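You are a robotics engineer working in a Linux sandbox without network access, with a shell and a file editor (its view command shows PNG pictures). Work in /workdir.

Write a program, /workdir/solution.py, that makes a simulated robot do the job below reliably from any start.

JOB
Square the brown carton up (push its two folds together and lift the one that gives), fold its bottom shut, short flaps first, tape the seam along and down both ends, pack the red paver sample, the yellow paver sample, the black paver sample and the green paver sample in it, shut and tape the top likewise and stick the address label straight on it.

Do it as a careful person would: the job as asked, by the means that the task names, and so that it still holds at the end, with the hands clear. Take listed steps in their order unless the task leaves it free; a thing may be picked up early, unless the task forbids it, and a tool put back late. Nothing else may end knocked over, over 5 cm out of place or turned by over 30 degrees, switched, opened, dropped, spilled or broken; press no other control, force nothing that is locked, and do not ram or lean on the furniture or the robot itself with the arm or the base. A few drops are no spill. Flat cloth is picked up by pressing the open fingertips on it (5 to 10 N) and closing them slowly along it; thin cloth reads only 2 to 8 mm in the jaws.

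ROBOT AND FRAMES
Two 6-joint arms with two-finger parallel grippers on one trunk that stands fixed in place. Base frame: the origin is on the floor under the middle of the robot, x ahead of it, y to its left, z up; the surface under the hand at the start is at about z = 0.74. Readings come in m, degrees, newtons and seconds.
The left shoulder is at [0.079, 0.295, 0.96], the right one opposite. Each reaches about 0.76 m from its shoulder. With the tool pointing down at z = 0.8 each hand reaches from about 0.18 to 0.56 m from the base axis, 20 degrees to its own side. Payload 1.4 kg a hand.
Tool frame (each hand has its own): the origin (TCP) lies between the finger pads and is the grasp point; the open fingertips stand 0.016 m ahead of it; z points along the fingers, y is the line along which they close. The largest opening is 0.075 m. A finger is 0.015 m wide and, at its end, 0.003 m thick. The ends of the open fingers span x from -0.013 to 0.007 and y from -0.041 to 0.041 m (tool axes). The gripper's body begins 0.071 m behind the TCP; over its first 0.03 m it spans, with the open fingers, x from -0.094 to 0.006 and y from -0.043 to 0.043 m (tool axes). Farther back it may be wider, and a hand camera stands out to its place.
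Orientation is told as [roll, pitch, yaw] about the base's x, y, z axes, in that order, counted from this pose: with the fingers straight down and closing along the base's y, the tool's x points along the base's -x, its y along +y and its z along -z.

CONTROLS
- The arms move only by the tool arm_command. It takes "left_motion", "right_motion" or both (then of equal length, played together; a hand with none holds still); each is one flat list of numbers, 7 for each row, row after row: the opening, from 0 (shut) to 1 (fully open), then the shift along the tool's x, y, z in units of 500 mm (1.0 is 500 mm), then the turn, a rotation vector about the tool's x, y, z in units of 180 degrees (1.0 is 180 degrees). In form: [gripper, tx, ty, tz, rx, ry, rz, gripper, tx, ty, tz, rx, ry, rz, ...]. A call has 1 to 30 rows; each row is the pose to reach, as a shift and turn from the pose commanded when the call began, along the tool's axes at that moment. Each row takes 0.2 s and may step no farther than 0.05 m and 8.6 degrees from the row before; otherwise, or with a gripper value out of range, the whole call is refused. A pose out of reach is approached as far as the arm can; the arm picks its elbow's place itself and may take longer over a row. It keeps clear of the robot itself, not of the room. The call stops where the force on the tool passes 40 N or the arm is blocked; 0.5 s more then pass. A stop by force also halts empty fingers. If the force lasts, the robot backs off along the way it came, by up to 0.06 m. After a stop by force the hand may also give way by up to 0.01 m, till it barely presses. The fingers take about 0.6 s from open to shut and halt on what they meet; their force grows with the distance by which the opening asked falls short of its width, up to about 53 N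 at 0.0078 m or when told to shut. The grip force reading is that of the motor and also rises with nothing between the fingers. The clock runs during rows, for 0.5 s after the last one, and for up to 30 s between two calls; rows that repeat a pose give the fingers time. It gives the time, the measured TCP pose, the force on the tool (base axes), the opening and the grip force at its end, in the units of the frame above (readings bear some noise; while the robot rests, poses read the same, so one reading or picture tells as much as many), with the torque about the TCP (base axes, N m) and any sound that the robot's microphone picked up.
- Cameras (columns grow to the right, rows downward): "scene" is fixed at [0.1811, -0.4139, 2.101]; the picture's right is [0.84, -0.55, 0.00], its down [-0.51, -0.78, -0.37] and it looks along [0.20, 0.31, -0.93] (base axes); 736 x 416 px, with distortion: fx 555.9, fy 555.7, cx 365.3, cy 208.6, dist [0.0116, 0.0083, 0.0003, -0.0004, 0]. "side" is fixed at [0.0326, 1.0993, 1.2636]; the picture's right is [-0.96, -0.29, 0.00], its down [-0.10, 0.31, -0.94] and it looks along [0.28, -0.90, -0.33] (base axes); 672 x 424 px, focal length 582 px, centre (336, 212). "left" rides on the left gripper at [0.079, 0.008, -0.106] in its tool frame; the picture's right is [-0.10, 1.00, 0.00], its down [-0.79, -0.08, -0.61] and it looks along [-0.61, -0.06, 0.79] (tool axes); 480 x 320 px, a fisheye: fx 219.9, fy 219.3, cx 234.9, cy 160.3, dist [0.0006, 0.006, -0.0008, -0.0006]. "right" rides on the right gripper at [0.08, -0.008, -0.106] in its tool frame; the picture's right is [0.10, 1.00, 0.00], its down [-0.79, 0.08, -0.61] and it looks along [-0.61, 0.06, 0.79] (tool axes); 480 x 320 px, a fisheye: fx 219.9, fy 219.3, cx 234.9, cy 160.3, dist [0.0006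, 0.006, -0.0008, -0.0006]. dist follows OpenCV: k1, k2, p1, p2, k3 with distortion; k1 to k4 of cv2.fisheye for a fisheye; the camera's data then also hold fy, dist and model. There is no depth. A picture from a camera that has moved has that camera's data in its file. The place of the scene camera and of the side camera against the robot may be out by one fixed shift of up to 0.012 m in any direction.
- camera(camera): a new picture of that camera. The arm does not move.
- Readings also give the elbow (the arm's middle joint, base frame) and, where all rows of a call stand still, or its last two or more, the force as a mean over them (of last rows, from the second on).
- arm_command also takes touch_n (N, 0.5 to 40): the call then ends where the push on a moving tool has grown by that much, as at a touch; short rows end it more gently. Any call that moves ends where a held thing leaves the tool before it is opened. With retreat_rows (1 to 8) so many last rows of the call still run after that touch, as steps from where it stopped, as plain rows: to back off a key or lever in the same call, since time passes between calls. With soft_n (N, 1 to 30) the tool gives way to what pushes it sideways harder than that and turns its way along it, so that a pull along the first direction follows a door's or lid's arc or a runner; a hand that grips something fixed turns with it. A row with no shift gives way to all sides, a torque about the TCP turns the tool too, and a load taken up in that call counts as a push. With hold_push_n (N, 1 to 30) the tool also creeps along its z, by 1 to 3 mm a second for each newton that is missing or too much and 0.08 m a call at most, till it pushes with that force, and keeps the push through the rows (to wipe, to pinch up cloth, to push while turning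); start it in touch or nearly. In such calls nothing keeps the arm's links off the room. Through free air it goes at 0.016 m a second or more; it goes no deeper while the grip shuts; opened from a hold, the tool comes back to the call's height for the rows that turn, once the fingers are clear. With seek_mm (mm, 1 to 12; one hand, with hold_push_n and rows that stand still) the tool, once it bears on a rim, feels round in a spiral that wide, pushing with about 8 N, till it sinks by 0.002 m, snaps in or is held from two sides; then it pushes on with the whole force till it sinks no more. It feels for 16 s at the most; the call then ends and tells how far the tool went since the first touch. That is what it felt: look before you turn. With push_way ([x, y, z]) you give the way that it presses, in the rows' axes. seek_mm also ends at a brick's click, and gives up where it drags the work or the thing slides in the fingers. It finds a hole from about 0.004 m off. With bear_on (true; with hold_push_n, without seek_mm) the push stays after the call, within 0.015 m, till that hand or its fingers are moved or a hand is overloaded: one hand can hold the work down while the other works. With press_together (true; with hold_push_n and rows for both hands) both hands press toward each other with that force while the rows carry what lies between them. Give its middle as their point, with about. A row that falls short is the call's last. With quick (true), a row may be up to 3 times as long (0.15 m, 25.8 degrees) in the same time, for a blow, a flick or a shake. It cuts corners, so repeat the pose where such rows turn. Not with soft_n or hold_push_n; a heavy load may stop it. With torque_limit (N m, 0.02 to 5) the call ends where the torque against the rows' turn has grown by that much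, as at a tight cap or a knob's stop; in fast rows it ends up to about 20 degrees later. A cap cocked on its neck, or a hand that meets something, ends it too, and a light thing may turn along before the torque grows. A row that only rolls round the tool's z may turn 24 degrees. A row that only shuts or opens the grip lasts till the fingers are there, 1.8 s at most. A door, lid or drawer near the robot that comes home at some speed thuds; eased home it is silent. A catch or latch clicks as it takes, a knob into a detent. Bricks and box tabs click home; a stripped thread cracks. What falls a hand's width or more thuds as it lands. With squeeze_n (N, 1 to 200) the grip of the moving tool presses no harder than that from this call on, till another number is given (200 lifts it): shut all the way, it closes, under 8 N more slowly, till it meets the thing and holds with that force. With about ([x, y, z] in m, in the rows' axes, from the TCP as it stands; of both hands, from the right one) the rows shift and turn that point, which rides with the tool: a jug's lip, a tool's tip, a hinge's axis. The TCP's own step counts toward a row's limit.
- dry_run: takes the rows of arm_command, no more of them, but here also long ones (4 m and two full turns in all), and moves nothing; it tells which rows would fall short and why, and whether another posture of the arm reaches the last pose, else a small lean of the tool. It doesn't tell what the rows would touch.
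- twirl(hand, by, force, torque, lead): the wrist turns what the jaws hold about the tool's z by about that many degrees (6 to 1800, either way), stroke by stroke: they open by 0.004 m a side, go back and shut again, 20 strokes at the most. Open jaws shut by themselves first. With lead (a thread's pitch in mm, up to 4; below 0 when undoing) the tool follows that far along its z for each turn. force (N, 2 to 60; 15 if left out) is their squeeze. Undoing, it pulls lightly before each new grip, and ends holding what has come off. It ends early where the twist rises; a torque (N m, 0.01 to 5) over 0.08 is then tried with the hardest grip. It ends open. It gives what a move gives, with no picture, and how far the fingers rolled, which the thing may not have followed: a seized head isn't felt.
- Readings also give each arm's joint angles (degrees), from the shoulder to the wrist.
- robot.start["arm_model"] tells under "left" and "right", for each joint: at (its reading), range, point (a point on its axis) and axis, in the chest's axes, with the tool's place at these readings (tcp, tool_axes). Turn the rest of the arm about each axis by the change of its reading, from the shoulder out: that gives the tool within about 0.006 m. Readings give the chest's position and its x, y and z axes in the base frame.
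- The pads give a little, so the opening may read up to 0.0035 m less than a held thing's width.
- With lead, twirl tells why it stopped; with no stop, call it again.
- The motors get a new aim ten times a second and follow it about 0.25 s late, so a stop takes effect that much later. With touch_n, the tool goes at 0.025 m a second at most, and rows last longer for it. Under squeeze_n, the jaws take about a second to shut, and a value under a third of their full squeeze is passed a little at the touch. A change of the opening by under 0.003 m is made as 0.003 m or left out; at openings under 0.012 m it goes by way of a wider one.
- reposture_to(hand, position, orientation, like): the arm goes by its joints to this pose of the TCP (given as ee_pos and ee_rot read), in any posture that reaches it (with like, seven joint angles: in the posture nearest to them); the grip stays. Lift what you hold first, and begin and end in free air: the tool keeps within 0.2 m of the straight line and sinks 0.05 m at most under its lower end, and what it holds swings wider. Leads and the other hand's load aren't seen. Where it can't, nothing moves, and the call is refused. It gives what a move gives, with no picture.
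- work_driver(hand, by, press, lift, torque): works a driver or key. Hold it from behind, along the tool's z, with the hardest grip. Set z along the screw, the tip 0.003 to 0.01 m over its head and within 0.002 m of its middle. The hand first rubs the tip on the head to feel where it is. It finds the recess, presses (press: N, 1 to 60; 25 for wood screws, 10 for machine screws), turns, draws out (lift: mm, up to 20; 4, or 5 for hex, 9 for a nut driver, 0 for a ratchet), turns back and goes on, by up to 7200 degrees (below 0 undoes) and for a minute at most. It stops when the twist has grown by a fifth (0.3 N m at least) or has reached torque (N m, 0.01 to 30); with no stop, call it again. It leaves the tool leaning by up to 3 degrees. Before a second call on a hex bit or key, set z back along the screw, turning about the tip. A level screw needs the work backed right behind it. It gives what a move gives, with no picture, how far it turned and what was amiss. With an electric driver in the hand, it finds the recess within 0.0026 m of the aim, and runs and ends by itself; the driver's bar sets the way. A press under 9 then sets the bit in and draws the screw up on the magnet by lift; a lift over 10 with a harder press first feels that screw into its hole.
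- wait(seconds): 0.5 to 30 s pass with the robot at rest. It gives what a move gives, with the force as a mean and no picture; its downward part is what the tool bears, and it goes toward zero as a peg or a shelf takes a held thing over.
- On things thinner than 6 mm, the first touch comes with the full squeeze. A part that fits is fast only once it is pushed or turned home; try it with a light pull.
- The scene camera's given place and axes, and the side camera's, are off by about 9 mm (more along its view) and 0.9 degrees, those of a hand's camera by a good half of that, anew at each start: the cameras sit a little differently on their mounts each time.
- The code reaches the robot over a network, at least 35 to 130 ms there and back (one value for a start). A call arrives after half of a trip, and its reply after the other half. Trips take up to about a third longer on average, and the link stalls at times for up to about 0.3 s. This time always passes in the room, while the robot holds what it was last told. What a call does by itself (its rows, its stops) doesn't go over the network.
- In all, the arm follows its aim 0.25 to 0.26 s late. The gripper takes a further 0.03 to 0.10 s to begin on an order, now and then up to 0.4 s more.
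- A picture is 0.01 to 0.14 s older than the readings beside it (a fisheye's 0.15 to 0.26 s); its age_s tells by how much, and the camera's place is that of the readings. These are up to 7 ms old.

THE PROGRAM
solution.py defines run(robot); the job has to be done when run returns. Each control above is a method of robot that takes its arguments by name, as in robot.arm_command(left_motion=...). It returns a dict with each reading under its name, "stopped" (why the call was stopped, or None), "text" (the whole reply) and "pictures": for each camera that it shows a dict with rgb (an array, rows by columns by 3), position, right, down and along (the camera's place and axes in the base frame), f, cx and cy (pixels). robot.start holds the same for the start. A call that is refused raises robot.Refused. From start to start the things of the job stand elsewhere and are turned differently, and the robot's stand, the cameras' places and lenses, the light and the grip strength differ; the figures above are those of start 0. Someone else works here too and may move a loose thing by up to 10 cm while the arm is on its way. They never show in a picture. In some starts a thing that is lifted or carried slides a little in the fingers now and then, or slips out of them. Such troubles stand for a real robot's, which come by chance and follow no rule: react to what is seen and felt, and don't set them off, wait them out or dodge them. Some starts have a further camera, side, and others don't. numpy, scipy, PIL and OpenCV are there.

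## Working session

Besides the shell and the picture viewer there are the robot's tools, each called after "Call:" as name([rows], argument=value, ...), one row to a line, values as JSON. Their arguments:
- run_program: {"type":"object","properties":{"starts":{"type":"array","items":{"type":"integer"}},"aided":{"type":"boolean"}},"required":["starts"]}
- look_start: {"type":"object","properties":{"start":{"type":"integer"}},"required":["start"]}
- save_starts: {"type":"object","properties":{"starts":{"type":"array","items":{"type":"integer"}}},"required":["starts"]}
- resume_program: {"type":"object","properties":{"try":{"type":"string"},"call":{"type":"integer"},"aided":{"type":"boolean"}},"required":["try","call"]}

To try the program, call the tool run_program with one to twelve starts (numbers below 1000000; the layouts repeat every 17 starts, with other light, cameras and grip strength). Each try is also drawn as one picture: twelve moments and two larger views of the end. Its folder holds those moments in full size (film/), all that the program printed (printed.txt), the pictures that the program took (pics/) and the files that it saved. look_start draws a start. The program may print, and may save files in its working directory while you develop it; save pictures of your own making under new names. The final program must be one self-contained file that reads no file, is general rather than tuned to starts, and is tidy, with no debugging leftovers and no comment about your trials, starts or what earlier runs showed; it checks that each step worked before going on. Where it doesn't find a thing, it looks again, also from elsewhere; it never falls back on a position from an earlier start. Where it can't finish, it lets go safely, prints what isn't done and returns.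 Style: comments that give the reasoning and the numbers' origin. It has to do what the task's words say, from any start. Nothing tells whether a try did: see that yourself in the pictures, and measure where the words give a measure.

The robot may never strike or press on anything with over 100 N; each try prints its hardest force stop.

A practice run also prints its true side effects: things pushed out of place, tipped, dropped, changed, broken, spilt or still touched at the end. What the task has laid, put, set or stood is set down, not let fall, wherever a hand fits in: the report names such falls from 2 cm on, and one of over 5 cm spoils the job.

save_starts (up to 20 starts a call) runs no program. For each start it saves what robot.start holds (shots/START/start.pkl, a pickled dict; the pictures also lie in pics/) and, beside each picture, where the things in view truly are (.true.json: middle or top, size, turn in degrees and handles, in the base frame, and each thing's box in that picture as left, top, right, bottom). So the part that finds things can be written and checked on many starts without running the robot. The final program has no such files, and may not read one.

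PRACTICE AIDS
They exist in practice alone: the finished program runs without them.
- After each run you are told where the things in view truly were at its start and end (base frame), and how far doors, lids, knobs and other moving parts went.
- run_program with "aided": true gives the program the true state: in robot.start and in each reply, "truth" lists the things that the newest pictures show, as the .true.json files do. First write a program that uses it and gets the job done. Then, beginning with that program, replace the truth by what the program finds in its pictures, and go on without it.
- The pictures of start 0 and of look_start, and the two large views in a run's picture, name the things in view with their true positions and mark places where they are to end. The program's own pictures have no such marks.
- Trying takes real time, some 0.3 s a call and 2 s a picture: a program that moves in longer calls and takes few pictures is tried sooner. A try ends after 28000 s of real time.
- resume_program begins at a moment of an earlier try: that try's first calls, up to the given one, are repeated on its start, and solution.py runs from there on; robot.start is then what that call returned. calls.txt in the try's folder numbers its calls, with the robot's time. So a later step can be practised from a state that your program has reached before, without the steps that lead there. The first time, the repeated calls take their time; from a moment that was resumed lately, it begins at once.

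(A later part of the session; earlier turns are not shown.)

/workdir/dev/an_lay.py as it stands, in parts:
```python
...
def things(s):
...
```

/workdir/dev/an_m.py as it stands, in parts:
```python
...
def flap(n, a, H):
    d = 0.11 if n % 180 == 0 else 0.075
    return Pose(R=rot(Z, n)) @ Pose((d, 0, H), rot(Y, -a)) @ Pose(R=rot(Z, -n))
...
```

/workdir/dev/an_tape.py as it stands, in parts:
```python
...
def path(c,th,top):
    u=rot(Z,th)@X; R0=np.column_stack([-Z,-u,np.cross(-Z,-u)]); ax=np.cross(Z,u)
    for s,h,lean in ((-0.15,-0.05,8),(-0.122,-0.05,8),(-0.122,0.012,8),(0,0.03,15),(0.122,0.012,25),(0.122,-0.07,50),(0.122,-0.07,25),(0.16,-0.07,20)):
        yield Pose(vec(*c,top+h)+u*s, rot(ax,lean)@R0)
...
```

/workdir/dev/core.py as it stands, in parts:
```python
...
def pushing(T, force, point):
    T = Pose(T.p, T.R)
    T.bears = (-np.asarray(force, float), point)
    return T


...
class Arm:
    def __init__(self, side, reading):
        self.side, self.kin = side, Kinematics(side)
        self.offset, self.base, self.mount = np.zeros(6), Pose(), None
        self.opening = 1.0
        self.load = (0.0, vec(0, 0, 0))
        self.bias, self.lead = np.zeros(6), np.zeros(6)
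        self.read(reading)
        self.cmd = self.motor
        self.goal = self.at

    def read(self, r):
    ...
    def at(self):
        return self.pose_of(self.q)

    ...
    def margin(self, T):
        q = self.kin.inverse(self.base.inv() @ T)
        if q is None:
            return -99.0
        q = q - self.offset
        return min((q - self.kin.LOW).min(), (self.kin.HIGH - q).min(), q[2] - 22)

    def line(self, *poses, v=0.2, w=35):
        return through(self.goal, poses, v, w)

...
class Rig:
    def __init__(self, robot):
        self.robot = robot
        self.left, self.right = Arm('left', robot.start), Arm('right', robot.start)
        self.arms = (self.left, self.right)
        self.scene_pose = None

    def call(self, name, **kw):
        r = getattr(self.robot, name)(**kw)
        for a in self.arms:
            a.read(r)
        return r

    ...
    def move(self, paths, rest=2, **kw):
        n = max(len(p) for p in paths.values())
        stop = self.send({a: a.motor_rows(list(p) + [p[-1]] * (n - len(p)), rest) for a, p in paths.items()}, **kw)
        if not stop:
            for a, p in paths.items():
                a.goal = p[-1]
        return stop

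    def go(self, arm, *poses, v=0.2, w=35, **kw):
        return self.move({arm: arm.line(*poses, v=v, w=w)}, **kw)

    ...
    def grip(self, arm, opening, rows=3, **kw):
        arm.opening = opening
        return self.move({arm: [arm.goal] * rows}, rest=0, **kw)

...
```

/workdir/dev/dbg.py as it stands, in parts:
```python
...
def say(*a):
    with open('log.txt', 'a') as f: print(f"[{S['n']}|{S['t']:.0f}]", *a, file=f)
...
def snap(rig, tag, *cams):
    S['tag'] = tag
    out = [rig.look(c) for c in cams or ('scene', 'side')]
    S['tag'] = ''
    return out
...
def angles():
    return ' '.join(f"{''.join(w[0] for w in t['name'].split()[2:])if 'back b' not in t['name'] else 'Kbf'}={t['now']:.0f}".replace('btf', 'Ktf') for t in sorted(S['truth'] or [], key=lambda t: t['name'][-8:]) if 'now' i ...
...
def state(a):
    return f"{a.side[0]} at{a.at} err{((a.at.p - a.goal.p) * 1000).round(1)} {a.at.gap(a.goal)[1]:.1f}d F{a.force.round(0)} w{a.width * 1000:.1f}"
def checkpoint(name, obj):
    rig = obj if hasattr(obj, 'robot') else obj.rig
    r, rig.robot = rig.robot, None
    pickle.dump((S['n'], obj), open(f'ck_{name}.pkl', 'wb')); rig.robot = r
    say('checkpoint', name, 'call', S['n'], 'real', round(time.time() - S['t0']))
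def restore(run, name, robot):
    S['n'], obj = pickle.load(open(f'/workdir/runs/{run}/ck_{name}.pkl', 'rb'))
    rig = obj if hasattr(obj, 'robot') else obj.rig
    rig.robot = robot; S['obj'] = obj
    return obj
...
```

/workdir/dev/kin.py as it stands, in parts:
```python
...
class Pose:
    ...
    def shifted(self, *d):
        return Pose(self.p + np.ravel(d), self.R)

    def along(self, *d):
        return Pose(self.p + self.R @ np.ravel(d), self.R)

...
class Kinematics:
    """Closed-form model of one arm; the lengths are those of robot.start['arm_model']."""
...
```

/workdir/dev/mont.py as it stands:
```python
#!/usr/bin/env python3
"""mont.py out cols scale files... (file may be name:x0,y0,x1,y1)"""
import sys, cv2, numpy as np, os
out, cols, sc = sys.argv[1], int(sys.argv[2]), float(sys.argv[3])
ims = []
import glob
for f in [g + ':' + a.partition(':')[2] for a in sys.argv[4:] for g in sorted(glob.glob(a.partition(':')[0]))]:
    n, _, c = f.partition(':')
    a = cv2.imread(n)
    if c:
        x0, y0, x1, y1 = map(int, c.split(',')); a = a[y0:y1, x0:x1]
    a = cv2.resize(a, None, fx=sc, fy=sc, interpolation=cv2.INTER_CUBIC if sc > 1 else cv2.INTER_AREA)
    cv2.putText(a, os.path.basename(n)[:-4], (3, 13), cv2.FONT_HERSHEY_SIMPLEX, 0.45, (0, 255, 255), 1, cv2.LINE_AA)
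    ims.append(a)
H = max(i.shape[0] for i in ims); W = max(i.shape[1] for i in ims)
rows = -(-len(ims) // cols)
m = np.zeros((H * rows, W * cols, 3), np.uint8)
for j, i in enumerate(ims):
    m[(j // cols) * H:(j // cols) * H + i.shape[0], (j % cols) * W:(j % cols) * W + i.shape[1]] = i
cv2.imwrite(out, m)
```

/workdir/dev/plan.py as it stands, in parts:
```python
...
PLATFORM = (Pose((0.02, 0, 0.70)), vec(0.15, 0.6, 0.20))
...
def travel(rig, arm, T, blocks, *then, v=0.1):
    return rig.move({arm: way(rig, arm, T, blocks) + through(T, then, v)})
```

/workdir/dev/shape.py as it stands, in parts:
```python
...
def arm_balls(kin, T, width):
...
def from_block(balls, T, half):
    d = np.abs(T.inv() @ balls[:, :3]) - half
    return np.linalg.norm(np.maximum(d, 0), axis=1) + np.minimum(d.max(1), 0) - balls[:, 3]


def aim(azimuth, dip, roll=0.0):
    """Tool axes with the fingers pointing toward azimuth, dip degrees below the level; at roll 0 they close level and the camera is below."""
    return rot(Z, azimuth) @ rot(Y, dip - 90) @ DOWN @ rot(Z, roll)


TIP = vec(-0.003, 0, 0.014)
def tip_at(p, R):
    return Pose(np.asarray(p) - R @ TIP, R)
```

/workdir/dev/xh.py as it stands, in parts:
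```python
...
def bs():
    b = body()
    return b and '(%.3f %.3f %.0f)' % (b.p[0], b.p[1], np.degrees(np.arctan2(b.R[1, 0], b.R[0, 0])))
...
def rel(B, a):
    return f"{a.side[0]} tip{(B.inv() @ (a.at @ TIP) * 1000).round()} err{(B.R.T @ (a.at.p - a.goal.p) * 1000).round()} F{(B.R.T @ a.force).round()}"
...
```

```bash
cd /workdir; cat dev/an_lay.py; cat dev/an_tab.py; ls shots/0 shots/0/pics; ls v
```

```text
import sys; sys.path.insert(0,'/workdir/dev')
from kin import *
import json, glob, pickle, cv2
def things(s):
    out=[]
    def add(L):
        for t in L:
            if 'size' in t and 'centre' in t and not any(o['name']==t['name'] and np.linalg.norm(np.subtract(o['centre'],t['centre']))<0.02 for o in out): out.append(t)
    for f in glob.glob(f'/workdir/shots/{s}/pics/*.true.json'):
        t=json.load(open(f)); add(t if isinstance(t,list) else t['things'])
    for f in glob.glob(f'/workdir/runs/00[45]_start{s}/log.pkl'):
        for e in pickle.load(open(f,'rb')): add(e['truth'])
    return out
if __name__=='__main__':
  tiles=[]
  for s in range(17):
    im=np.full((260,440,3),255,np.uint8)
    px=lambda p:(int((0.5-p[1])*340),int((0.9-p[0])*340))
    for x in np.arange(0.2,0.9,0.1): cv2.line(im,px((x,1)),px((x,-1)),(225,225,225))
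    for y in np.arange(-0.7,0.5,0.1): cv2.line(im,px((0,y)),px((1,y)),(225,225,225) if abs(y)>0.01 else (150,150,150))
    cv2.line(im,px((0.4,1)),px((0.4,-1)),(150,150,150))
    for t in things(s):
        R=rot(Z,t['yaw']); c=np.array(t['centre']); sz=np.array(t['size'])
        if t['name']=='brown carton': c=c+R[:,0]*0.075; sz=vec(0.37,0.248,0)
        P=[px(c+R@(sz*[a,b,0]/2)) for a,b in ((1,1),(1,-1),(-1,-1),(-1,1))]
        col={'brown carton':(0,120,200),'paver sample':(0,0,255),'label feeder':(0,0,0),'address label':(255,0,0),'red tape gun':(0,160,0)}.get(t['name'],(128,128,128))
        cv2.polylines(im,[np.array(P)],True,col)
        if t['name']=='brown carton': cv2.line(im,P[2],P[3],col,3)
        if col==(128,128,128): cv2.putText(im,t['name'][:8],px(c),0,0.3,col)
    cv2.putText(im,str(s),(5,20),0,0.6,(0,0,0)); cv2.rectangle(im,(0,0),(439,259),(0,0,0)); tiles.append(im)
  tiles+= [tiles[0]*0]*3
  cv2.imwrite('/workdir/v/a.png',np.vstack([np.hstack(tiles[i:i+4]) for i in range(0,20,4)]))
import sys; sys.path.insert(0,'/workdir/dev')
from core import *
import pickle
g=Grid(0.0034,(0.05,0.9),(-0.9,0.55)); tiles=[]
for s in range(17):
    st=pickle.load(open(f'/workdir/shots/{s}/start.pkl','rb'))
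    p=Picture(st['pictures']['scene']); a=p.sample(p.rgb,g.points(TABLE))[::-1,::-1,::-1].copy()
    px=lambda p:(int((0.55-p[1])/0.0034),int((0.9-p[0])/0.0034))
    for x in (0.2,0.3,0.4,0.5,0.6):
        for y in np.arange(-0.8,0.5,0.1): cv2.circle(a,px((x,y)),1 if abs(y)>0.01 else 2,(0,255,255) if x!=0.3 else (0,0,255),-1)
    cv2.putText(a,str(s),(5,20),0,0.6,(0,255,255)); tiles.append(a)
tiles+= [tiles[0]*0]*3
cv2.imwrite('/workdir/v/a.png',np.vstack([np.hstack(tiles[i:i+4]) for i in range(0,20,4)]))
shots/0:
pics
start.pkl

shots/0/pics:
000_left.json
000_left.png
000_left.true.json
000_right.json
000_right.png
000_right.true.json
000_scene.json
000_scene.png
000_scene.true.json
000_side.json
000_side.png
000_side.true.json
a.png
b.png
board.png
c.png
cal.pkl
ref15.png
ref2.png
ref5.png
res15.pkl
res2.pkl
res5.pkl
scene0.png
scene1.png
scene2.png
side0.png
```

```bash
cd /workdir/dev; python an_tab.py; cp ../v/a.png ../v/b.png; python - <<'E'
from an_lay import *
for s in range(17):
    T=things(s); f=lambda n:[(*np.round(t['centre'][:2],2).tolist(),int(t['yaw'])) for t in T if t['name']==n]
    print(s,'C',f('brown carton'),'G',f('red tape gun'),'F',f('label feeder'),'L',f('address label'),'P',f('paver sample'))
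E
```

```text
0 C [(0.52, -0.1, -109)] G [(0.48, -0.53, 10)] F [(0.61, 0.12, -90)] L [(0.58, 0.12, -90)] P [(0.32, 0.24, -135), (0.34, -0.01, 6), (0.49, 0.12, -85), (0.44, 0.23, 75)]
1 C [(0.46, -0.18, -90)] G [(0.48, -0.58, 10)] F [(0.61, 0.07, -90)] L [(0.58, 0.07, -90)] P [(0.42, 0.08, 72), (0.34, 0.18, -156), (0.43, 0.18, 142), (0.54, 0.18, -102)]
2 C [(0.4, -0.16, -66)] G [(0.52, -0.47, -3)] F [(0.61, 0.22, -95)] L [(0.58, 0.22, -95)] P [(0.37, 0.21, 87), (0.36, 0.07, -89), (0.61, -0.03, 124), (0.49, 0.2, 22)]
3 C [(0.38, -0.11, -6)] G [(0.43, -0.5, 14)] F [(0.56, 0.13, -114)] L [(0.53, 0.14, -114)] P [(0.4, 0.19, -162), (0.28, 0.1, -66), (0.3, 0.27, 157), (0.38, 0.07, 174)]
4 C [(0.42, -0.08, -67)] G [] F [(0.6, 0.18, -64)] L [(0.58, 0.16, -64)] P [(0.29, 0.13, 121), (0.32, 0.26, -134), (0.41, 0.12, -91), (0.44, 0.19, -84)]
5 C [(0.5, -0.1, -78)] G [(0.42, -0.44, -5)] F [(0.5, 0.23, -101)] L [(0.48, 0.23, -101)] P [(0.37, 0.1, -90), (0.25, 0.32, 38), (0.34, 0.2, 92), (0.24, 0.02, -154)]
6 C [(0.5, -0.16, -110)] G [] F [] L [(0.69, 0.14, -77)] P [(0.54, 0.23, 59), (0.41, 0.16, -96), (0.4, 0.24, 97), (0.55, 0.12, 46)]
7 C [(0.34, -0.11, -78)] G [(0.49, -0.45, -6)] F [(0.57, 0.2, -55)] L [(0.55, 0.18, -55)] P [(0.31, 0.13, -97), (0.29, 0.27, -113), (0.41, 0.09, -107), (0.38, 0.26, 12)]
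8 C [] G [] F [] L [(0.63, 0.17, -90)] P [(0.5, 0.28, 89), (0.38, 0.11, -178), (0.5, 0.1, 18), (0.61, 0.28, -70)]
9 C [(0.41, -0.02, -90)] G [(0.43, -0.43, 10)] F [(0.56, 0.22, -90)] L [(0.53, 0.22, -90)] P [(0.31, 0.15, -53), (0.49, 0.34, -121), (0.42, 0.2, -15), (0.3, 0.34, 126)]
10 C [(0.34, -0.13, -76)] G [] F [(0.56, 0.09, -87)] L [(0.53, 0.09, -87)] P [(0.3, 0.09, -58), (0.44, 0.19, -41), (0.43, 0.08, 20), (0.4, 0.29, 11)]
11 C [(0.49, -0.1, -66)] G [] F [] L [(0.6, 0.17, -88)] P [(0.39, 0.13, 28), (0.51, 0.34, 62), (0.46, 0.24, 148), (0.35, 0.23, -84)]
12 C [(0.51, -0.08, -90)] G [(0.53, -0.48, 10)] F [(0.66, 0.17, -90)] L [(0.63, 0.17, -90)] P [(0.38, 0.08, 131), (0.36, 0.25, 7), (0.48, 0.11, 24), (0.48, 0.24, 40)]
13 C [(0.4, -0.08, -106)] G [(0.47, -0.5, 17)] F [(0.62, 0.13, -91)] L [(0.6, 0.13, -91)] P [(0.29, 0.1, -2), (0.28, 0.26, 114), (0.39, 0.11, 134), (0.39, 0.27, 55)]
14 C [(0.51, -0.18, -90)] G [] F [] L [(0.63, 0.07, -90)] P [(0.41, 0.2, -22), (0.45, 0.02, 109), (0.68, -0.06, 4), (0.54, 0.19, 59)]
15 C [(0.39, -0.22, -10)] G [(0.43, -0.57, 26)] F [(0.58, 0.04, -66)] L [(0.56, 0.02, -66)] P [(0.42, 0.19, 123), (0.32, 0.12, -87), (0.43, 0.0, 9), (0.33, 0.03, 153)]
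16 C [(0.49, -0.19, -121)] G [(0.49, -0.52, 30)] F [(0.59, 0.04, -116)] L [(0.56, 0.05, -116)] P [(0.3, -0.0, -38), (0.32, 0.21, 101), (0.42, 0.01, 20), (0.41, 0.21, 171)]
```

View /workdir/v/b.png

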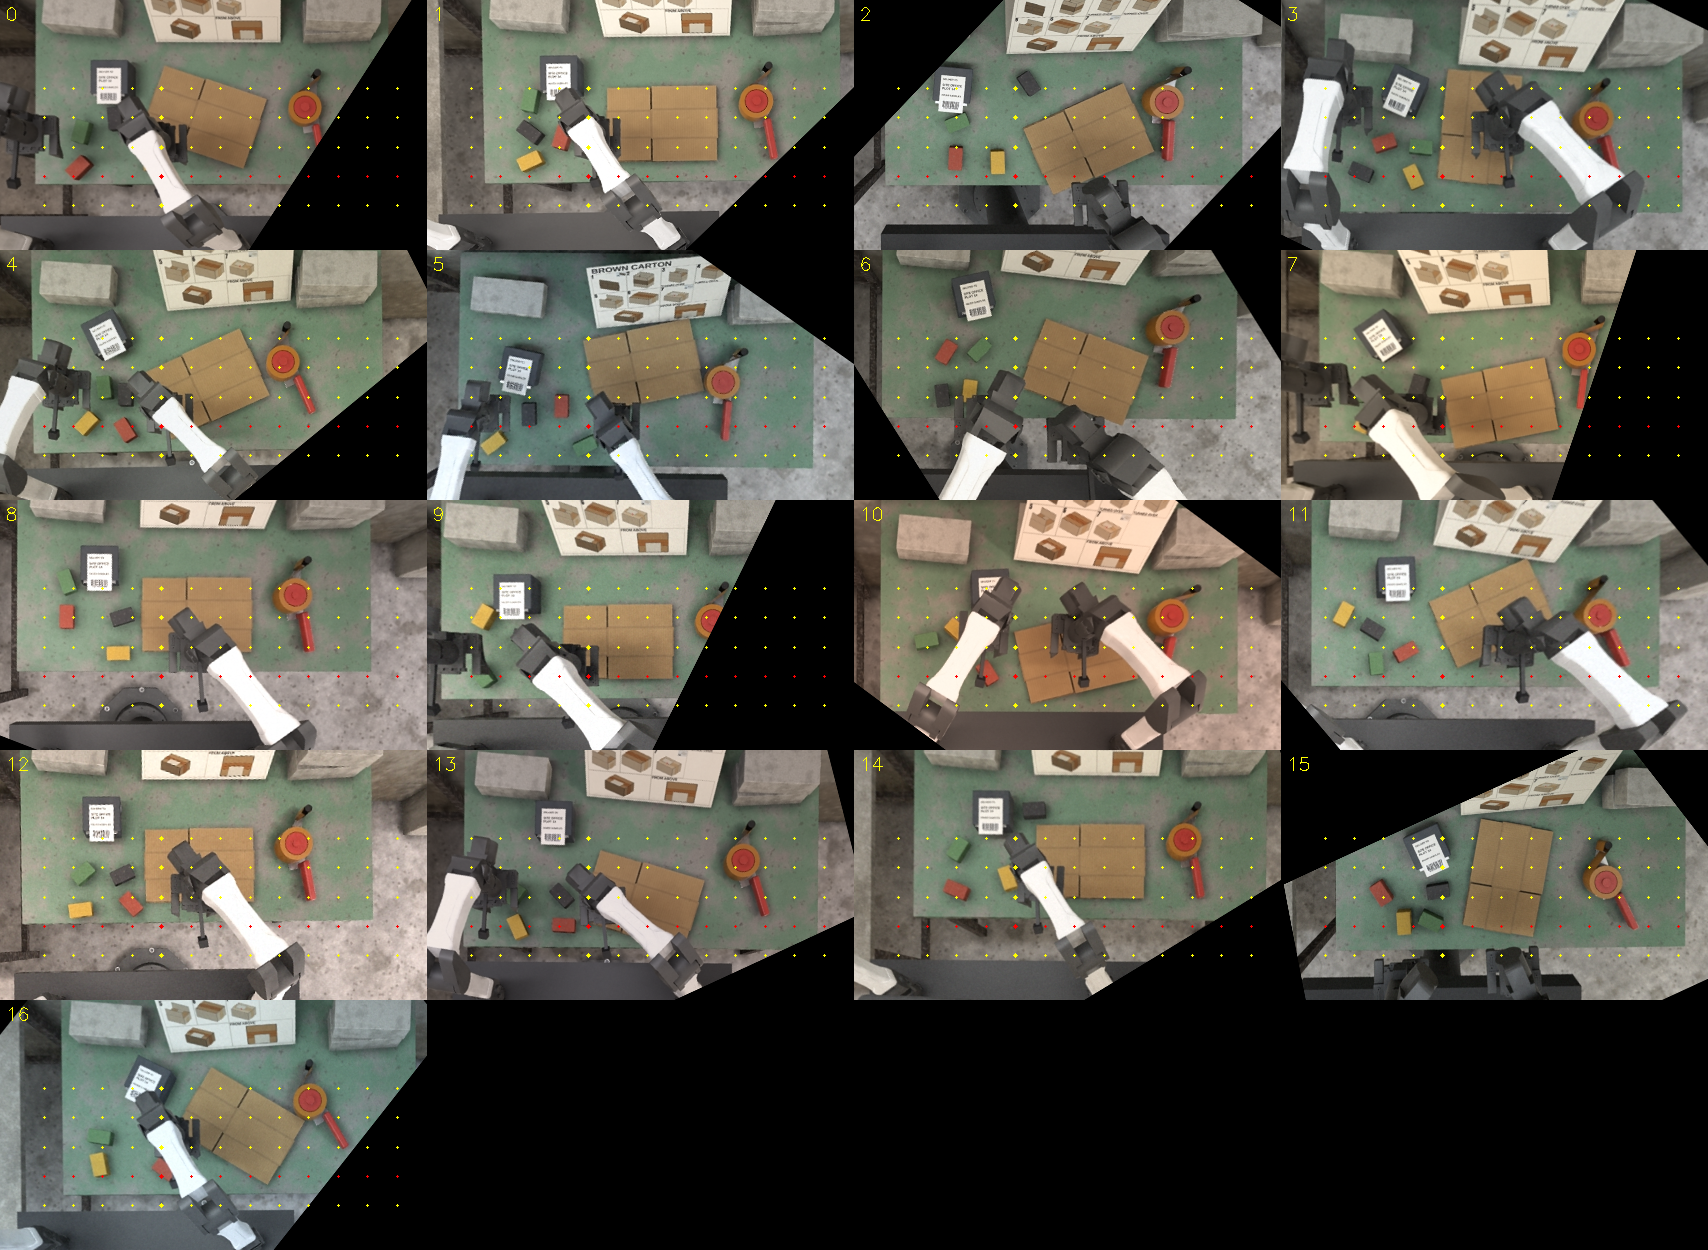

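View /workdir/v/board.png

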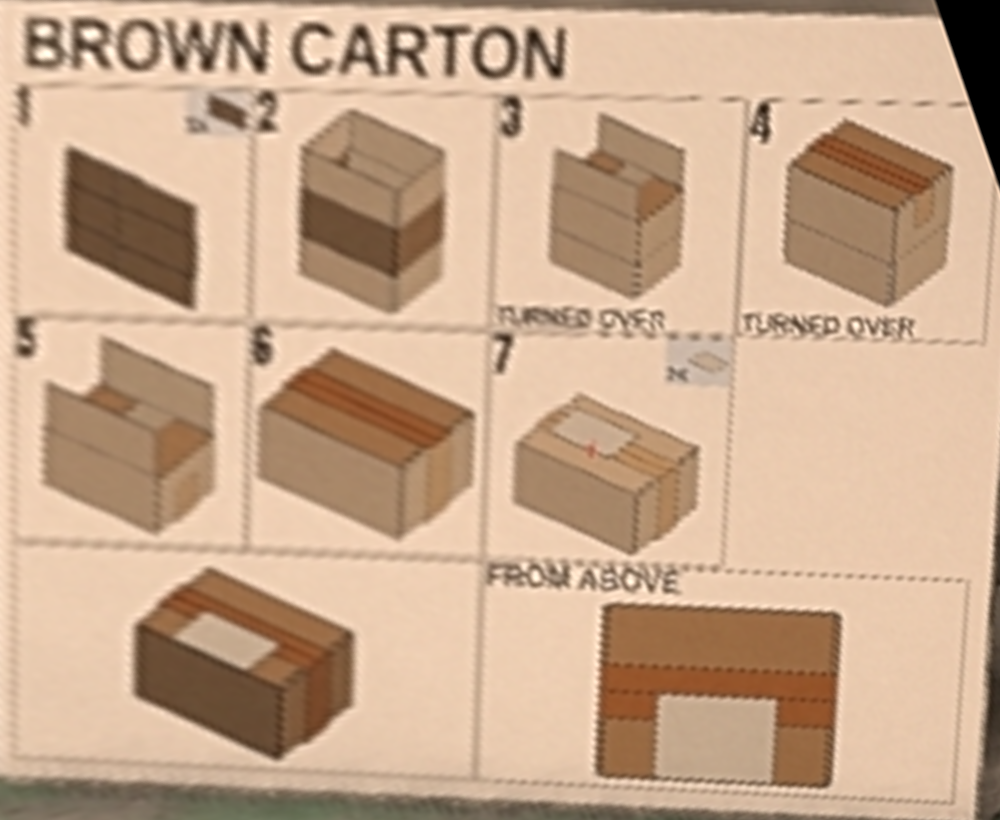

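```bash
cd /workdir; tail -n +4 runs/028_start9/solution.py | head -40; cat > dev/an_x.py <<'E'
from plan import *
from an_m import flap
GRIP_B = Pose((-0.178, 0.033, -0.004), rot(Y, -20) @ rot(Z, 180) @ DOWN)
GUN_UP = np.column_stack([-Z, X, -Y])
KL,KR=Kinematics('left'),Kinematics('right')
def arc(H,n,a,R3,r=0.05,w=0,off=0.005):
    return tip_at(Pose(R=rot(Z,n))@Pose((0.11 if n%180==0 else 0.075,0,H),rot(Y,-a))@vec(off,w,r),R3)
def fork(H,b,z=-0.007): return Pose((0,-0.072,H-0.007),rot(X,-b))@tip_at(vec(-0.074,-0.006,z+0.007),aim(0,38,0))
def hand(ph,pitch,bend=None,lift=0.0):
    a=np.radians(ph); bend=pitch-ph if bend is None else bend
    p=rot(X,-ph)@(vec(-0.035,-0.048,0.075)+rot(X,-bend)@vec(0,-0.055,0))
    return Pose(p+(0,0,0.077*np.cos(a)+0.123*np.sin(a)+lift),rot(X,-pitch)@rot(Z,-50)@aim(90,0,90))
G={}
for H in (0.171,0.10):
    for k,K,Ts in (
      ('pinN',KL,[flap(-90,0,H)@Pose((-0.06,0,r),aim(0,50,0)) for r in (0.05,0.11)]),
      ('fork0',KL,[tip_at((-0.135,-0.07,H+0.05),aim(0,38,0))]),
      ('fork',KL,[fork(H,b) for b in (0,48)]+[fork(H,48,0.03).along(0,0,-0.07)]),
      ('pinF',KL,[flap(90,a,H)@Pose((-0.06,0,r),aim(0,50,0)) for a,r in ((0,0.12),(0,0.05),(70,0.05),(37,0.11))]),
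      ('strd',KL,[tip_at((-0.07,0,H+z),aim(0,45,0)) for z in (0,0.09)]),
      ('hold',KL,[tip_at((-0.09,0.06,H),aim(-45,33,-60))]),
      ('R1',KR,[arc(H,0,a,aim(125,75,35),0.055,-0.04,o) for a,o in ((0,0.03),(0,0.005),(90,0.005))]),
      ('R1b',KR,[arc(H,0,a,aim(120,60,25),0.055,-0.04,o) for a,o in ((0,0.03),(0,0.005),(60,0.005))]),
      ('R2',KR,[arc(H,0,a,aim(90,65,0),0.045,0.035).shifted(0,0,z) for a,z in ((40,0.04),(98,0),(80,0.09))]),
      ('R3',KR,[tip_at((0.04,-0.034,H+z),aim(95,55,0)) for z in (0,0.09)]),
      ('gun',KR,[Pose((x,0,H+z),rot(Y,-l)@GUN_UP)@GRIP_B for x,z,l in ((0.16,-0.05,3),(0.11,0.014,10),(-0.126,0,46),(-0.126,-0.055,46),(-0.2,0.05,20))])):
        G.setdefault(k,(K,[]))[1].extend(Ts)
G['flipL']=KL,[tip_at((-0.116-o,0,z),aim(12,50,-95)) for z in (0.075,0.14) for o in (0,0.03)]
G['flipR']=KR,[tip_at((0.116+o,0,z),aim(135,40,50)) for z in (0.075,0.14) for o in (0,0.03)]
G['flpR2']=KR,[tip_at((0.116+o,0,z),aim(128,35,45)) for z in (0.075,0.14) for o in (0,0.03)]
G['pack']=KL,[Pose((0.058,0.036,0.03),rot(X,16)@aim(0,52)),Pose((0.058,0,0.17),aim(0,50)),Pose((0.058,0,0.225),aim(0,46))]
G['stand']=KL,[hand(90,97,lift=0.025),hand(90,90),hand(90,90).along(0,0,-0.08)]
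print(' '*17,*['%5s'%k for k in G])
for x,y in ((0.40,-0.07),(0.40,-0.13),(0.44,-0.06),(0.44,-0.10),(0.44,-0.14),(0.46,-0.07),(0.46,-0.11)):
  for w in (-56,-48):
    B=Pose((x,y,0.74),rot(Z,w))
    print('%5.2f %5.2f %4d '%(x,y,w),*['%4d%s'%(min(K.margin(B@T) for T in Ts),'*' if min(from_block(arm_balls(K,B@T,0.01),*PLATFORM).min() for T in Ts)<0.012 else ' ') for K,Ts in G.values()])
E
cd dev; python an_x.py
```

```text
from dbg import *
def body():
    a, b = (thing('brown carton ' + k) for k in ('left wall', 'right wall'))
    if not (a and b): return None
    a, b = a['centre'], b['centre']; d = np.subtract(b, a); c = (np.add(a, b)) / 2
    return Pose((c[0], c[1], 0.74), rot(Z, np.degrees(np.arctan2(d[1], d[0]))))
@guarded
def run(robot):
    rig = restore('024_start9', 'stood', robot); L, R = rig.arms
    B = Pose((0.415, -0.0805, 0.74), rot(Z, -60)); H = 0.171
    def arc(n, a, R3, r=0.05, w=0.0, off=0.005, f=0.0):
        d = 0.11 if n % 180 == 0 else 0.075
        P = Pose(R=rot(Z, n)) @ Pose((d, 0, H), rot(Y, -a))
        return pushing(B @ tip_at(P @ vec(off, w, r), R3), B.R @ P.R @ vec(-f, 0, 0), TIP)
    RL, RR = aim(0, 48, 0), aim(130, 55, 15)
    G = B @ Pose((-0.05, -0.075, H + 0.055), aim(0, 55, 0))
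    L.opening = 0.5; R.opening = 0
    say([int(L.margin(T)) for T in (G, G.shifted(0, 0, 0.05), arc(180, 0, RL), arc(180, 135, RL))], [int(R.margin(arc(0, a, RR, off=o))) for a, o in ((0, 0.045), (0, 0), (135, 0))])
    rig.move({L: L.swing(G.shifted(0, 0, 0.05)), R: R.swing(arc(0, 0, RR, 0.11, off=0.05))})
    rig.move({L: L.line(G, v=0.1), R: R.line(arc(0, 0, RR, off=0.045), v=0.1)}); rig.grip(L, 0); say(state(L))
    rig.go(R, arc(0, 0, RR, off=0.02, f=1), arc(0, 15, RR, f=2), arc(0, 30, RR, f=2.5), v=0.05); say(state(L), state(R))
    snap(rig, 'a30', 'left', 'right'); say(angles(), body())
    rig.go(R, *[arc(0, a, RR, f=4) for a in (45, 60, 75, 90)], v=0.05); say(state(L), state(R))
    snap(rig, 'a90', 'left', 'scene'); say(angles(), body())
    checkpoint('one', rig)
    rig.grip(L, 0.3); rig.go(L, G.shifted(0, 0, 0.05), v=0.1); L.opening = 0
    rig.go(L, arc(180, 0, RL, 0.11, off=0.03), arc(180, 0, RL, off=0.025), v=0.15)
    snap(rig, 'l0', 'left'); say(angles(), body())
    rig.go(L, *[arc(180, a, RL, f=min(4, 1 + a / 20)) for a in (0, 15, 30, 45, 60, 75, 90)], v=0.05); say(state(L), state(R))
    snap(rig, 'l90', 'left', 'scene'); say(angles(), body())
    def both(*a, v=0.05, **k):
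        return rig.move({L: L.line(*[arc(180, x, RL, **k) for x in a], v=v), R: R.line(*[arc(0, x, RR, **k) for x in a], v=v)})
    both(100, 110, 120, 130, f=4); say(state(L), state(R))
    snap(rig, 'a130', 'left', 'right'); say(angles(), body())
    checkpoint('deep', rig)
    both(110, 90, 70, 50, 30); 
    snap(rig, 'free', 'left', 'right', 'scene'); say(angles(), body())
    checkpoint('shorts', rig)
                   pinN fork0  fork  pinF  strd  hold    R1   R1b    R2    R3   gun flipL flipR flpR2  pack stand
 0.40 -0.07  -56    48    27*   33    35*   46    31    12    27    21    43    28*   22    38    35    47    62 
 0.40 -0.07  -48    47    30*   28*   26    45    34     6    21    19    42    33*   17*   27    33    47    64 
 0.40 -0.13  -56    45    38*   40    32    58    33    10    22    23    40    29*   21    29    33    23    61 
 0.40 -0.13  -48    42    43*   34*   24    57    37     5    15    20    39    33*   10*   14    28    23    65 
 0.44 -0.06  -56    47    31    30    34    53    30     4    24    13    43    33    29    36    36    37    59 
 0.44 -0.06  -48    47    33*   36    31    51    33   -10    15     8    40    38    22    18    34    38    63 
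 0.44 -0.10  -56    45    37    34    36    57    32     4    21    16    42    34    28    29    34    19    55 
 0.44 -0.10  -48    44    40*   39    29    58    35    -6    12    12    39    40    18    10    28    20    63 
 0.44 -0.14  -56    42    45    39    27    55    33     3    17    17    40    35    24    20    33   -99    47 
 0.44 -0.14  -48    37    48*   44    27    56    37    -7     8    14    37    32    14    -1    18   -99    55 
 0.46 -0.07  -56    46    36    30    35    56    26    -2    20     2    42    35    33    30    35    24    53 
 0.46 -0.07  -48    45    37    39    33    57    33   -99     9   -99    39    41    23     0    30    25    62 
 0.46 -0.11  -56    43    42    34    27    55    32    -2    17    11    41    37    29    22    34   -99    46 
 0.46 -0.11  -48    42    45    44    30    57    35   -99     6     5    38    40    18   -99    20   -99    55 
```

```bash
cd /workdir; grep -n "heard\|sound" runs/044_start9/trace.txt | sed 's/left_ee.*heard/ heard/' | cut -c1-260; grep ODD runs/044_start9/log.txt runs/042_start9/log.txt | cut -c1-250; tail -3 runs/044_start9/trace.txt | cut -c1-1200
```

```text
4:233 arm_command {} time_s: 355.1;  heard: rip, rip, rip, rip
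19:248 arm_command {} time_s: 375.2;  heard: snap
runs/044_start9/log.txt:[233|355] ODD arm_command ['heard: rip, rip, rip, rip']
runs/044_start9/log.txt:[248|375] ODD arm_command ['heard: snap']
runs/042_start9/log.txt:[218|333] ODD arm_command ['heard: rip']
runs/042_start9/log.txt:[221|335] ODD arm_command ['heard: rip']
runs/042_start9/log.txt:[223|339] ODD arm_command ['heard: rip, rip']
runs/042_start9/log.txt:[226|342] ODD arm_command ['heard: rip, rip']
248 arm_command {} time_s: 375.2; left_ee_pos: [0.3981, 0.2368, 0.9444]; left_ee_rot: [-1.7, -48.3, -93.5]; left_ft_force: [-1.2, 0.2, -0.5]; left_ft_torque: [0.04, 0.1, -0.01]; left_grip_width: 0.0446; left_grasp_force: 0.0; left_joint angles: [-5.1, 21.7, 0.0, 92.3, 78.0, 42.8, -104.7]; left_elbow: [0.1768, 0.31, 1.205]; right_ee_pos: [0.289, 0.097, 1.0329]; right_ee_rot: [-27.2, -66.8, 59.5]; right_ft_force: [-0.8, -4.9, -5.6]; right_ft_torque: [0.12, 0.0, 0.03]; right_grip_width: 0.0218; right_grasp_force: 51.7; right_joint angles: [72.8, 3.9, 0.0, 113.3, -0.2, 129.2, 6.7]; right_elbow: [0.071, -0.264, 1.2231]; right joints allow a turn about the tool's z of: [110.0, -120.0]; chest position: [-0.0002, -0.0002, 0.9602]; chest axes: [[1.0, 0.0, 0.0], [0.0, 1.0, 0.0], [0.0, 0.0, 1.0]]; heard: snap
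249 camera {'camera': 'left'} taken
250 camera {'camera': 'side'} taken
```

```bash
cd /workdir; python - <<'E'
s=open('dev/core.py').read()
s=s.replace("""        self.scene_pose = None

    def call(self, name, **kw):
        r = getattr(self.robot, name)(**kw)
""","""        self.scene_pose = None
        self.heard = ''

    def call(self, name, **kw):
        r = getattr(self.robot, name)(**kw)
        self.heard += str(r.get('heard') or '')
""")
s=s.replace("""        self.load = (0.0, vec(0, 0, 0))
""","""        self.load, self.carried = (0.0, 0 * Z), np.zeros((0, 4))
""")
open('dev/core.py','w').write(s)
E
cat > dev/flaps.py <<'E'
from plan import *

LONG, WIDE, FLAP = 0.112, 0.0766, 0.075     # half length and half width to the walls' middles; a flap's depth
SIDES = {'right': 0, 'far': 90, 'left': 180, 'near': -90}


def hinge(side, angle, H):
    """Frame on a flap's hinge, z up the flap; at angle 0 (standing) it has the box's axes."""
    turn = Pose(R=rot(Z, SIDES[side]))
    return turn @ Pose((LONG if side in ('left', 'right') else WIDE, 0, H), rot(Y, -angle)) @ turn.inv()


def on_flap(side, angle, H, radius, across, R, off=0.004):
    """Hand with its tip on the outer face of a flap, and the direction in which it pushes."""
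    F, out = hinge(side, angle, H), rot(Z, SIDES[side]) @ X
    return tip_at(F @ (off * out + across * np.abs(np.cross(Z, out)) + radius * Z), R), -F.R @ out


def pinch(side, angle, H, radius=0.05):
    return hinge(side, angle, H) @ Pose((-0.06, 0, radius), aim(0, 50))


def fork(H, tilt, rise=0.0):
    return Pose((0, -0.072, H - 0.007), rot(X, -tilt)) @ tip_at((-0.074, -0.006, rise), aim(0, 38))


def straddle(H, y=0.0, rise=0.0):
    return tip_at((-0.07, y, H + 0.008 + rise), aim(0, 45))


def on_near_flap(H, rise, y=-0.034):
    return tip_at((0.04, y, H + 0.008 + rise), aim(95, 55))
E
cat > dev/t_top.py <<'E'
from xh import *
from flaps import *
def close(rig, B, H, blk, see):
    L, R = rig.arms
    P = lambda T, f=0 * Z: pushing(B @ T, B.R @ np.asarray(f, float), TIP)
    def F(side, a, r, w, R3, f=0, off=0.004):
        T, n = on_flap(side, a, H, r, w, R3, off); return P(T, f * n)
    L.opening, R.opening = 0.6, 0
    travel(rig, L, P(pinch('near', 0, H, 0.11)), blk, P(pinch('near', 0, H))); rig.grip(L, 0); say(state(L))
    R1, R2 = aim(120, 60, 25), aim(90, 60, 0)
    travel(rig, R, F('right', 0, 0.055, -0.04, R1, off=0.035), blk)
    rig.go(R, *[F('right', a, 0.055, -0.04, R1, f) for a, f in ((0, 0), (15, 1), (30, 2), (45, 2), (60, 2), (75, 2))], v=0.05); see('r75')
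    rig.go(R, F('right', 50, 0.055, -0.04, R1), F('right', 25, 0.06, -0.04, R1, off=0.01), v=0.08)
    rig.go(R, F('right', 25, 0.055, 0.035, R2, off=0.015), v=0.1)
    rig.go(R, *[F('right', a, r, 0.035, R2, f) for a, r, f in ((40, 0.05, 0), (60, 0.048, 2), (80, 0.045, 3), (99, 0.04, 5))], v=0.05); see('r99')
    def fk(a, r, f=0, off=0.004, y=-0.078):
        T, n = on_flap('left', a, H, r, y, aim(0, 38), off); return P(T, f * n)
    rig.grip(L, 0.45)
    rig.go(L, P(pinch('near', 0, H, 0.11)), fk(0, 0.11, off=0.03), fk(0, 0.055, off=0.02), v=0.12); see('f0')
    rig.go(L, fk(0, 0.055), fk(15, 0.052, 1), fk(30, 0.05, 2), fk(50, 0.047, 2), v=0.05); see('f50')
    rig.grip(L, 0.17)
    rig.go(L, fk(70, 0.042, 2), P(fork(H, 0, 0.008), -3 * Z), P(fork(H, 0), -5 * Z), v=0.05); see('down')
    rig.go(L, P(fork(H, 30), -6 * Z), w=15); see('t30')
    rig.go(R, F('right', 80, 0.045, 0.035, R2), F('right', 80, 0.045, 0.035, R2).shifted(0, 0, 0.10), v=0.12)
    rig.go(L, P(fork(H, 48), -6 * Z), w=15)
    rig.go(R, P(on_near_flap(H, 0.085, -0.045)), P(on_near_flap(H, 0.055)), v=0.12); see('over')
    rig.go(R, P(on_near_flap(H, 0.025), -5 * Z), v=0.04); see('press')
    rig.grip(L, 0.25)
    rig.go(L, P(fork(H, 48, 0.022)), P(fork(H, 48, 0.037)).along(0, 0, -0.07), v=0.07)
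    rig.go(R, P(on_near_flap(H, 0.012), -8 * Z), P(on_near_flap(H, -0.002, -0.03), -13 * Z), v=0.04); see('n90')
    checkpoint('near', rig)
    if R.at.p[2] - R.goal.p[2] > 0.015: return False
    pin = lambda a, r=0.05, f=0: pushing(B @ pinch('far', a, H, r), -f * Z, 0 * Z)
    L.opening = 0.7
    rig.go(L, L.goal.shifted(0, 0, 0.04), pin(0, 0.12), pin(0), v=0.12); rig.grip(L, 0); say(state(L))
    if L.width < 0.001: return False
    rig.go(L, pin(10, f=3), pin(30, f=3), pin(50, f=3), pin(70, f=3), w=18); see('f70')
    rig.go(L, pin(50), pin(37)); rig.grip(L, 0.3); rig.go(L, pin(37, 0.11))
    L.opening = 0.6
    st = lambda y, z, fy=0, f=0: P(straddle(H, y, z), vec(0, -fy, -f))
    rig.go(L, st(0.022, 0.085), st(0.022, 0.055), v=0.1)
    rig.go(L, st(0.018, 0.042, 1.5, 2), st(0.004, 0.025, 2.5, 6), st(0, 0.01, 1, 9), st(0, 0, 0, 12), v=0.04); see('shut')
    rig.move({R: R.line(R.goal.along(0, 0, -0.08), v=0.1), L: L.line(st(0, 0, 0, 17))}); see('alone')
    return True
E
cat > solution.py <<'E'
import sys
sys.path.insert(0, '/workdir/dev')
from t_top import *
@guarded
def run(robot):
    rig = restore('051_start9', 'packed', robot); L, R = rig.arms; rig.heard = ''
    B = Pose((0.399, -0.116, 0.74), rot(Z, -53.5)); H = 0.098
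    blk = [(B @ Pose((0, 0, (H + 0.075) / 2)), vec(0.115, 0.08, (H + 0.075) / 2))]
    def see(tag, cam='left'):
        snap(rig, tag, cam); say(tag, rel(B, L), rel(B, R), ' '.join(a for a in angles().split() if 'tf' in a), bs())
    if close(rig, B, H, blk, see):
        checkpoint('shut', rig)
E
```

```text
(no output)
```

Call:
resume_program(try="051_start9", call=369, aided=true)

```text
start 9: the program ran to its end; ended at 661 s after 41 calls; force stops 1, the hardest at 42 N; side effects: sample carton left top is still touched; picture: runs/052_start9/film.png
truly, at the start (base frame, m): brown carton middle [0.41, -0.025, 0.742], turned -90.0 degrees; paver sample middle [0.312, 0.151, 0.757], turned -53.0 degrees; brown carton inside top [0.368, -0.025, 0.818], turned -90.0 degrees; paver sample middle [0.493, 0.338, 0.757], turned -121.0 degrees; paver sample middle [0.422, 0.204, 0.757], turned -15.0 degrees; paver sample middle [0.299, 0.344, 0.757], turned 126.0 degrees; address label middle [0.53, 0.22, 0.815], turned -90.0 degrees; brown carton left bottom flap middle [0.328, 0.01, 0.748], turned to 0.0 degrees (shut 90.0, open 0.0); brown carton front bottom flap middle [0.324, -0.025, 0.742], turned to 0.0 degrees (shut 90.0, open 0.0); brown carton back bottom flap middle [0.324, -0.175, 0.751], turned to 0.0 degrees (shut 90.0, open 0.0); brown carton left wall middle [0.41, 0.01, 0.748], turned to 2.0 degrees (shut 90.0, open 0.0); brown carton back wall middle [0.41, -0.175, 0.751], turned to 178.0 degrees (shut 90.0, open 0.0); brown carton left top flap middle [0.492, 0.01, 0.748], turned to 0.0 degrees (shut 90.0, open 0.0); brown carton front top flap middle [0.496, -0.025, 0.742], turned to 0.0 degrees (shut 90.0, open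 0.0); label feeder middle [0.556, 0.22, 0.777], turned -90.0 degrees; brown carton back top flap middle [0.496, -0.175, 0.751], turned to 0.0 degrees (shut 90.0, open 0.0)
truly, at the end (base frame, m): brown carton middle [0.441, -0.082, 0.79], turned -33.0 degrees; paver sample middle [0.476, -0.144, 0.765], turned -122.0 degrees; paver sample middle [0.426, -0.225, 0.8], turned -123.0 degrees; paver sample middle [0.427, -0.219, 0.765], turned -124.0 degrees; paver sample middle [0.455, -0.183, 0.789], turned 56.0 degrees; address label middle [0.53, 0.22, 0.815], turned -90.0 degrees; brown carton back top flap middle [0.362, -0.215, 0.876], turned to -2.8 degrees (shut 90.0, open 0.0); brown carton left top flap middle [0.285, -0.073, 0.861], turned to -46.1 degrees (shut 90.0, open 0.0); brown carton left wall middle [0.308, -0.087, 0.79], turned to 87.4 degrees (shut 90.0, open 0.0); brown carton front top flap middle [0.441, -0.082, 0.876], turned to 1.1 degrees (shut 90.0, open 0.0); brown carton left bottom flap middle [0.341, -0.106, 0.745], turned to 89.7 degrees (shut 90.0, open 0.0); brown carton back wall middle [0.363, -0.214, 0.79], turned to 92.6 degrees (shut 90.0, open 0.0); brown carton front bottom flap middle [0.421, -0.114, 0.742], turned to 90.0 degrees (shut 90.0, open 0.0); brown carton right top flap middle [0.47, -0.193, 0.858], turned to 51.8 degrees (shut 90.0, open 0.0); brown carton right wall middle [0.496, -0.209, 0.79], turned to 87.4 degrees (shut 90.0, open 0.0); label feeder middle [0.556, 0.22, 0.777], turned -90.0 degrees
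truly, parts that move: brown carton left bottom flap turns from 90 (shut) to 0 (open) degrees: 0 at the start, 0 to 89.9 on the way, 89.7 at the end; brown carton front bottom flap turns from 90 (shut) to 0 (open) degrees: 0 at the start, 0 to 90.2 on the way, 90 at the end; brown carton back bottom flap turns from 90 (shut) to 0 (open) degrees: 0 at the start, 0 to 90.1 on the way, 90 at the end; brown carton left wall turns from 90 (shut) to 0 (open) degrees: 2 at the start, 2 to 87.4 on the way, 87.4 at the end; brown carton back wall turns from 90 (shut) to 0 (open) degrees: 178 at the start, 92.6 to 178 on the way, 92.6 at the end; brown carton left top flap turns from 90 (shut) to 0 (open) degrees: 0 at the start, -46.1 to 10.4 on the way, -46.1 at the end; brown carton front top flap turns from 90 (shut) to 0 (open) degrees: 0 at the start, -1.5 to 7.8 on the way, 1.1 at the end; brown carton back top flap turns from 90 (shut) to 0 (open) degrees: 0 at the start, -15.1 to 1.1 on the way, -2.8 at the end
```

```bash
cd /workdir; d=$(ls -d runs/*|tail -1); cat $d/log.txt; python dev/mont.py v/a.png 5 0.7 "$d/p*_left.png"
```

```text
[371|593] l at(0.3017 -0.1127 0.8869 | 0.4 -39.8 -53.2) err[-0.   0.7 -1.1] 0.7d F[-2.  2. -0.] w2.6
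[374|601] r75 l tip[-49. -76. 138.] err[-1.  1. -1.] F[-3. -0.  0.] r tip[ 75. -36. 122.] err[15.  4.  6.] F[ 3. -0.  5.] rtf=63 Ktf=-1 ltf=0 ftf=-1 (0.398 -0.119 -53)
[378|608] r99 l tip[-49. -76. 138.] err[-0.  1. -1.] F[-1.  0. -0.] r tip[ 77.  37. 100.] err[4. 2. 5.] F[-1. -3.  4.] rtf=88 Ktf=-1 ltf=0 ftf=-1 (0.398 -0.119 -53)
[381|612] f0 l tip[-132.  -76.  153.] err[ 0.  2. -0.] F[-0. -0.  0.] r tip[ 77.  37. 101.] err[5. 2. 5.] F[-0. -2.  5.] rtf=88 ltf=0 ftf=-1 Ktf=-1 (0.398 -0.119 -53)
[383|615] f50 l tip[-104.  -78.  104.] err[-25.  -0. -26.] F[-7.  1. -1.] r tip[ 78.  36. 100.] err[6. 1. 4.] F[-1. -2.  5.] rtf=88 ltf=5 ftf=-1 Ktf=-1 (0.397 -0.123 -51)
[386|619] down l tip[-86. -84.  90.] err[-12.  -5.  -1.] F[-12.  -0.  14.] r tip[ 84.  38. 100.] err[11.  2.  4.] F[-1. -2.  3.] rtf=88 ltf=1 ftf=-1 Ktf=-1 (0.405 -0.134 -48)
[388|622] t30 l tip[-103.  -77.   58.] err[-28.  -0. -34.] F[-4. -2.  2.] r tip[ 84.  38. 101.] err[11.  2.  5.] F[-1. -2.  5.] rtf=88 ftf=-1 ltf=6 Ktf=-1 (0.405 -0.134 -48)
[392|629] over l tip[-97. -77.  64.] err[-23.  -1. -30.] F[-5. -2.  5.] r tip[ 40. -36. 162.] err[-0. -2.  1.] F[-1. -2.  0.] Ktf=-1 ltf=9 rtf=52 ftf=-1 (0.409 -0.134 -50)
[394|631] press l tip[-97. -77.  64.] err[-23.  -1. -30.] F[-5. -1.  4.] r tip[ 39. -36. 131.] err[-1. -2. -0.] F[-0. -0.  6.] Ktf=-2 rtf=52 ltf=9 ftf=-1 (0.409 -0.134 -50)
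[398|637] n90 l tip[-129.  -16.  146.] err[ 0.  1. -3.] F[-0. -1. -0.] r tip[ 39. -33. 109.] err[-1. -3.  5.] F[-2. -2. 18.] Ktf=-12 ltf=1 rtf=52 ftf=-1 (0.415 -0.134 -52)
[398|637] checkpoint near call 398 real 471
[400|643] l at(0.4276 -0.0209 0.8899 | 1.1 -40.2 -53.8) err[2.7 1.3 1.9] 0.9d F[-1.  1.  1.] w2.6
[401|648] ODD arm_command ['stopped: stopped in row 17 (left hand): the force on the tool passed its limit at 42 N (the readings are from after the stop); the commanded pose is now the measured one']
[402|648] f70 l tip[-41.  21. 188.] err[0. 0. 0.] F[ 0. -2.  8.] r tip[ 43. -78.  94.] err[0. 0. 0.] F[ 1. -3.  0.] Ktf=1 ltf=-8 ftf=8 rtf=52 (0.401 -0.150 -54)
[407|658] ODD arm_command ['stopped: stopped in row 11 (left hand): the arm was blocked (hand on something outside); the commanded pose is now the measured one']
[408|658] shut l tip[-41.  34. 150.] err[0. 0. 0.] F[-0. -0.  2.] r tip[ 46. -46. 109.] err[0. 0. 0.] F[-1. -0.  2.] Ktf=-10 ftf=1 ltf=10 rtf=52 (0.402 -0.148 -33)
[410|661] alone l tip[-83.  11.  92.] err[-13.  11. -13.] F[-2.  3. 17.] r tip[ 46. -91. 179.] err[-2. -4.  2.] F[0. 1. 0.] Ktf=-3 ltf=-46 ftf=1 rtf=52 None
[410|661] checkpoint shut call 410 real 539
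[410|661] end real 539
```

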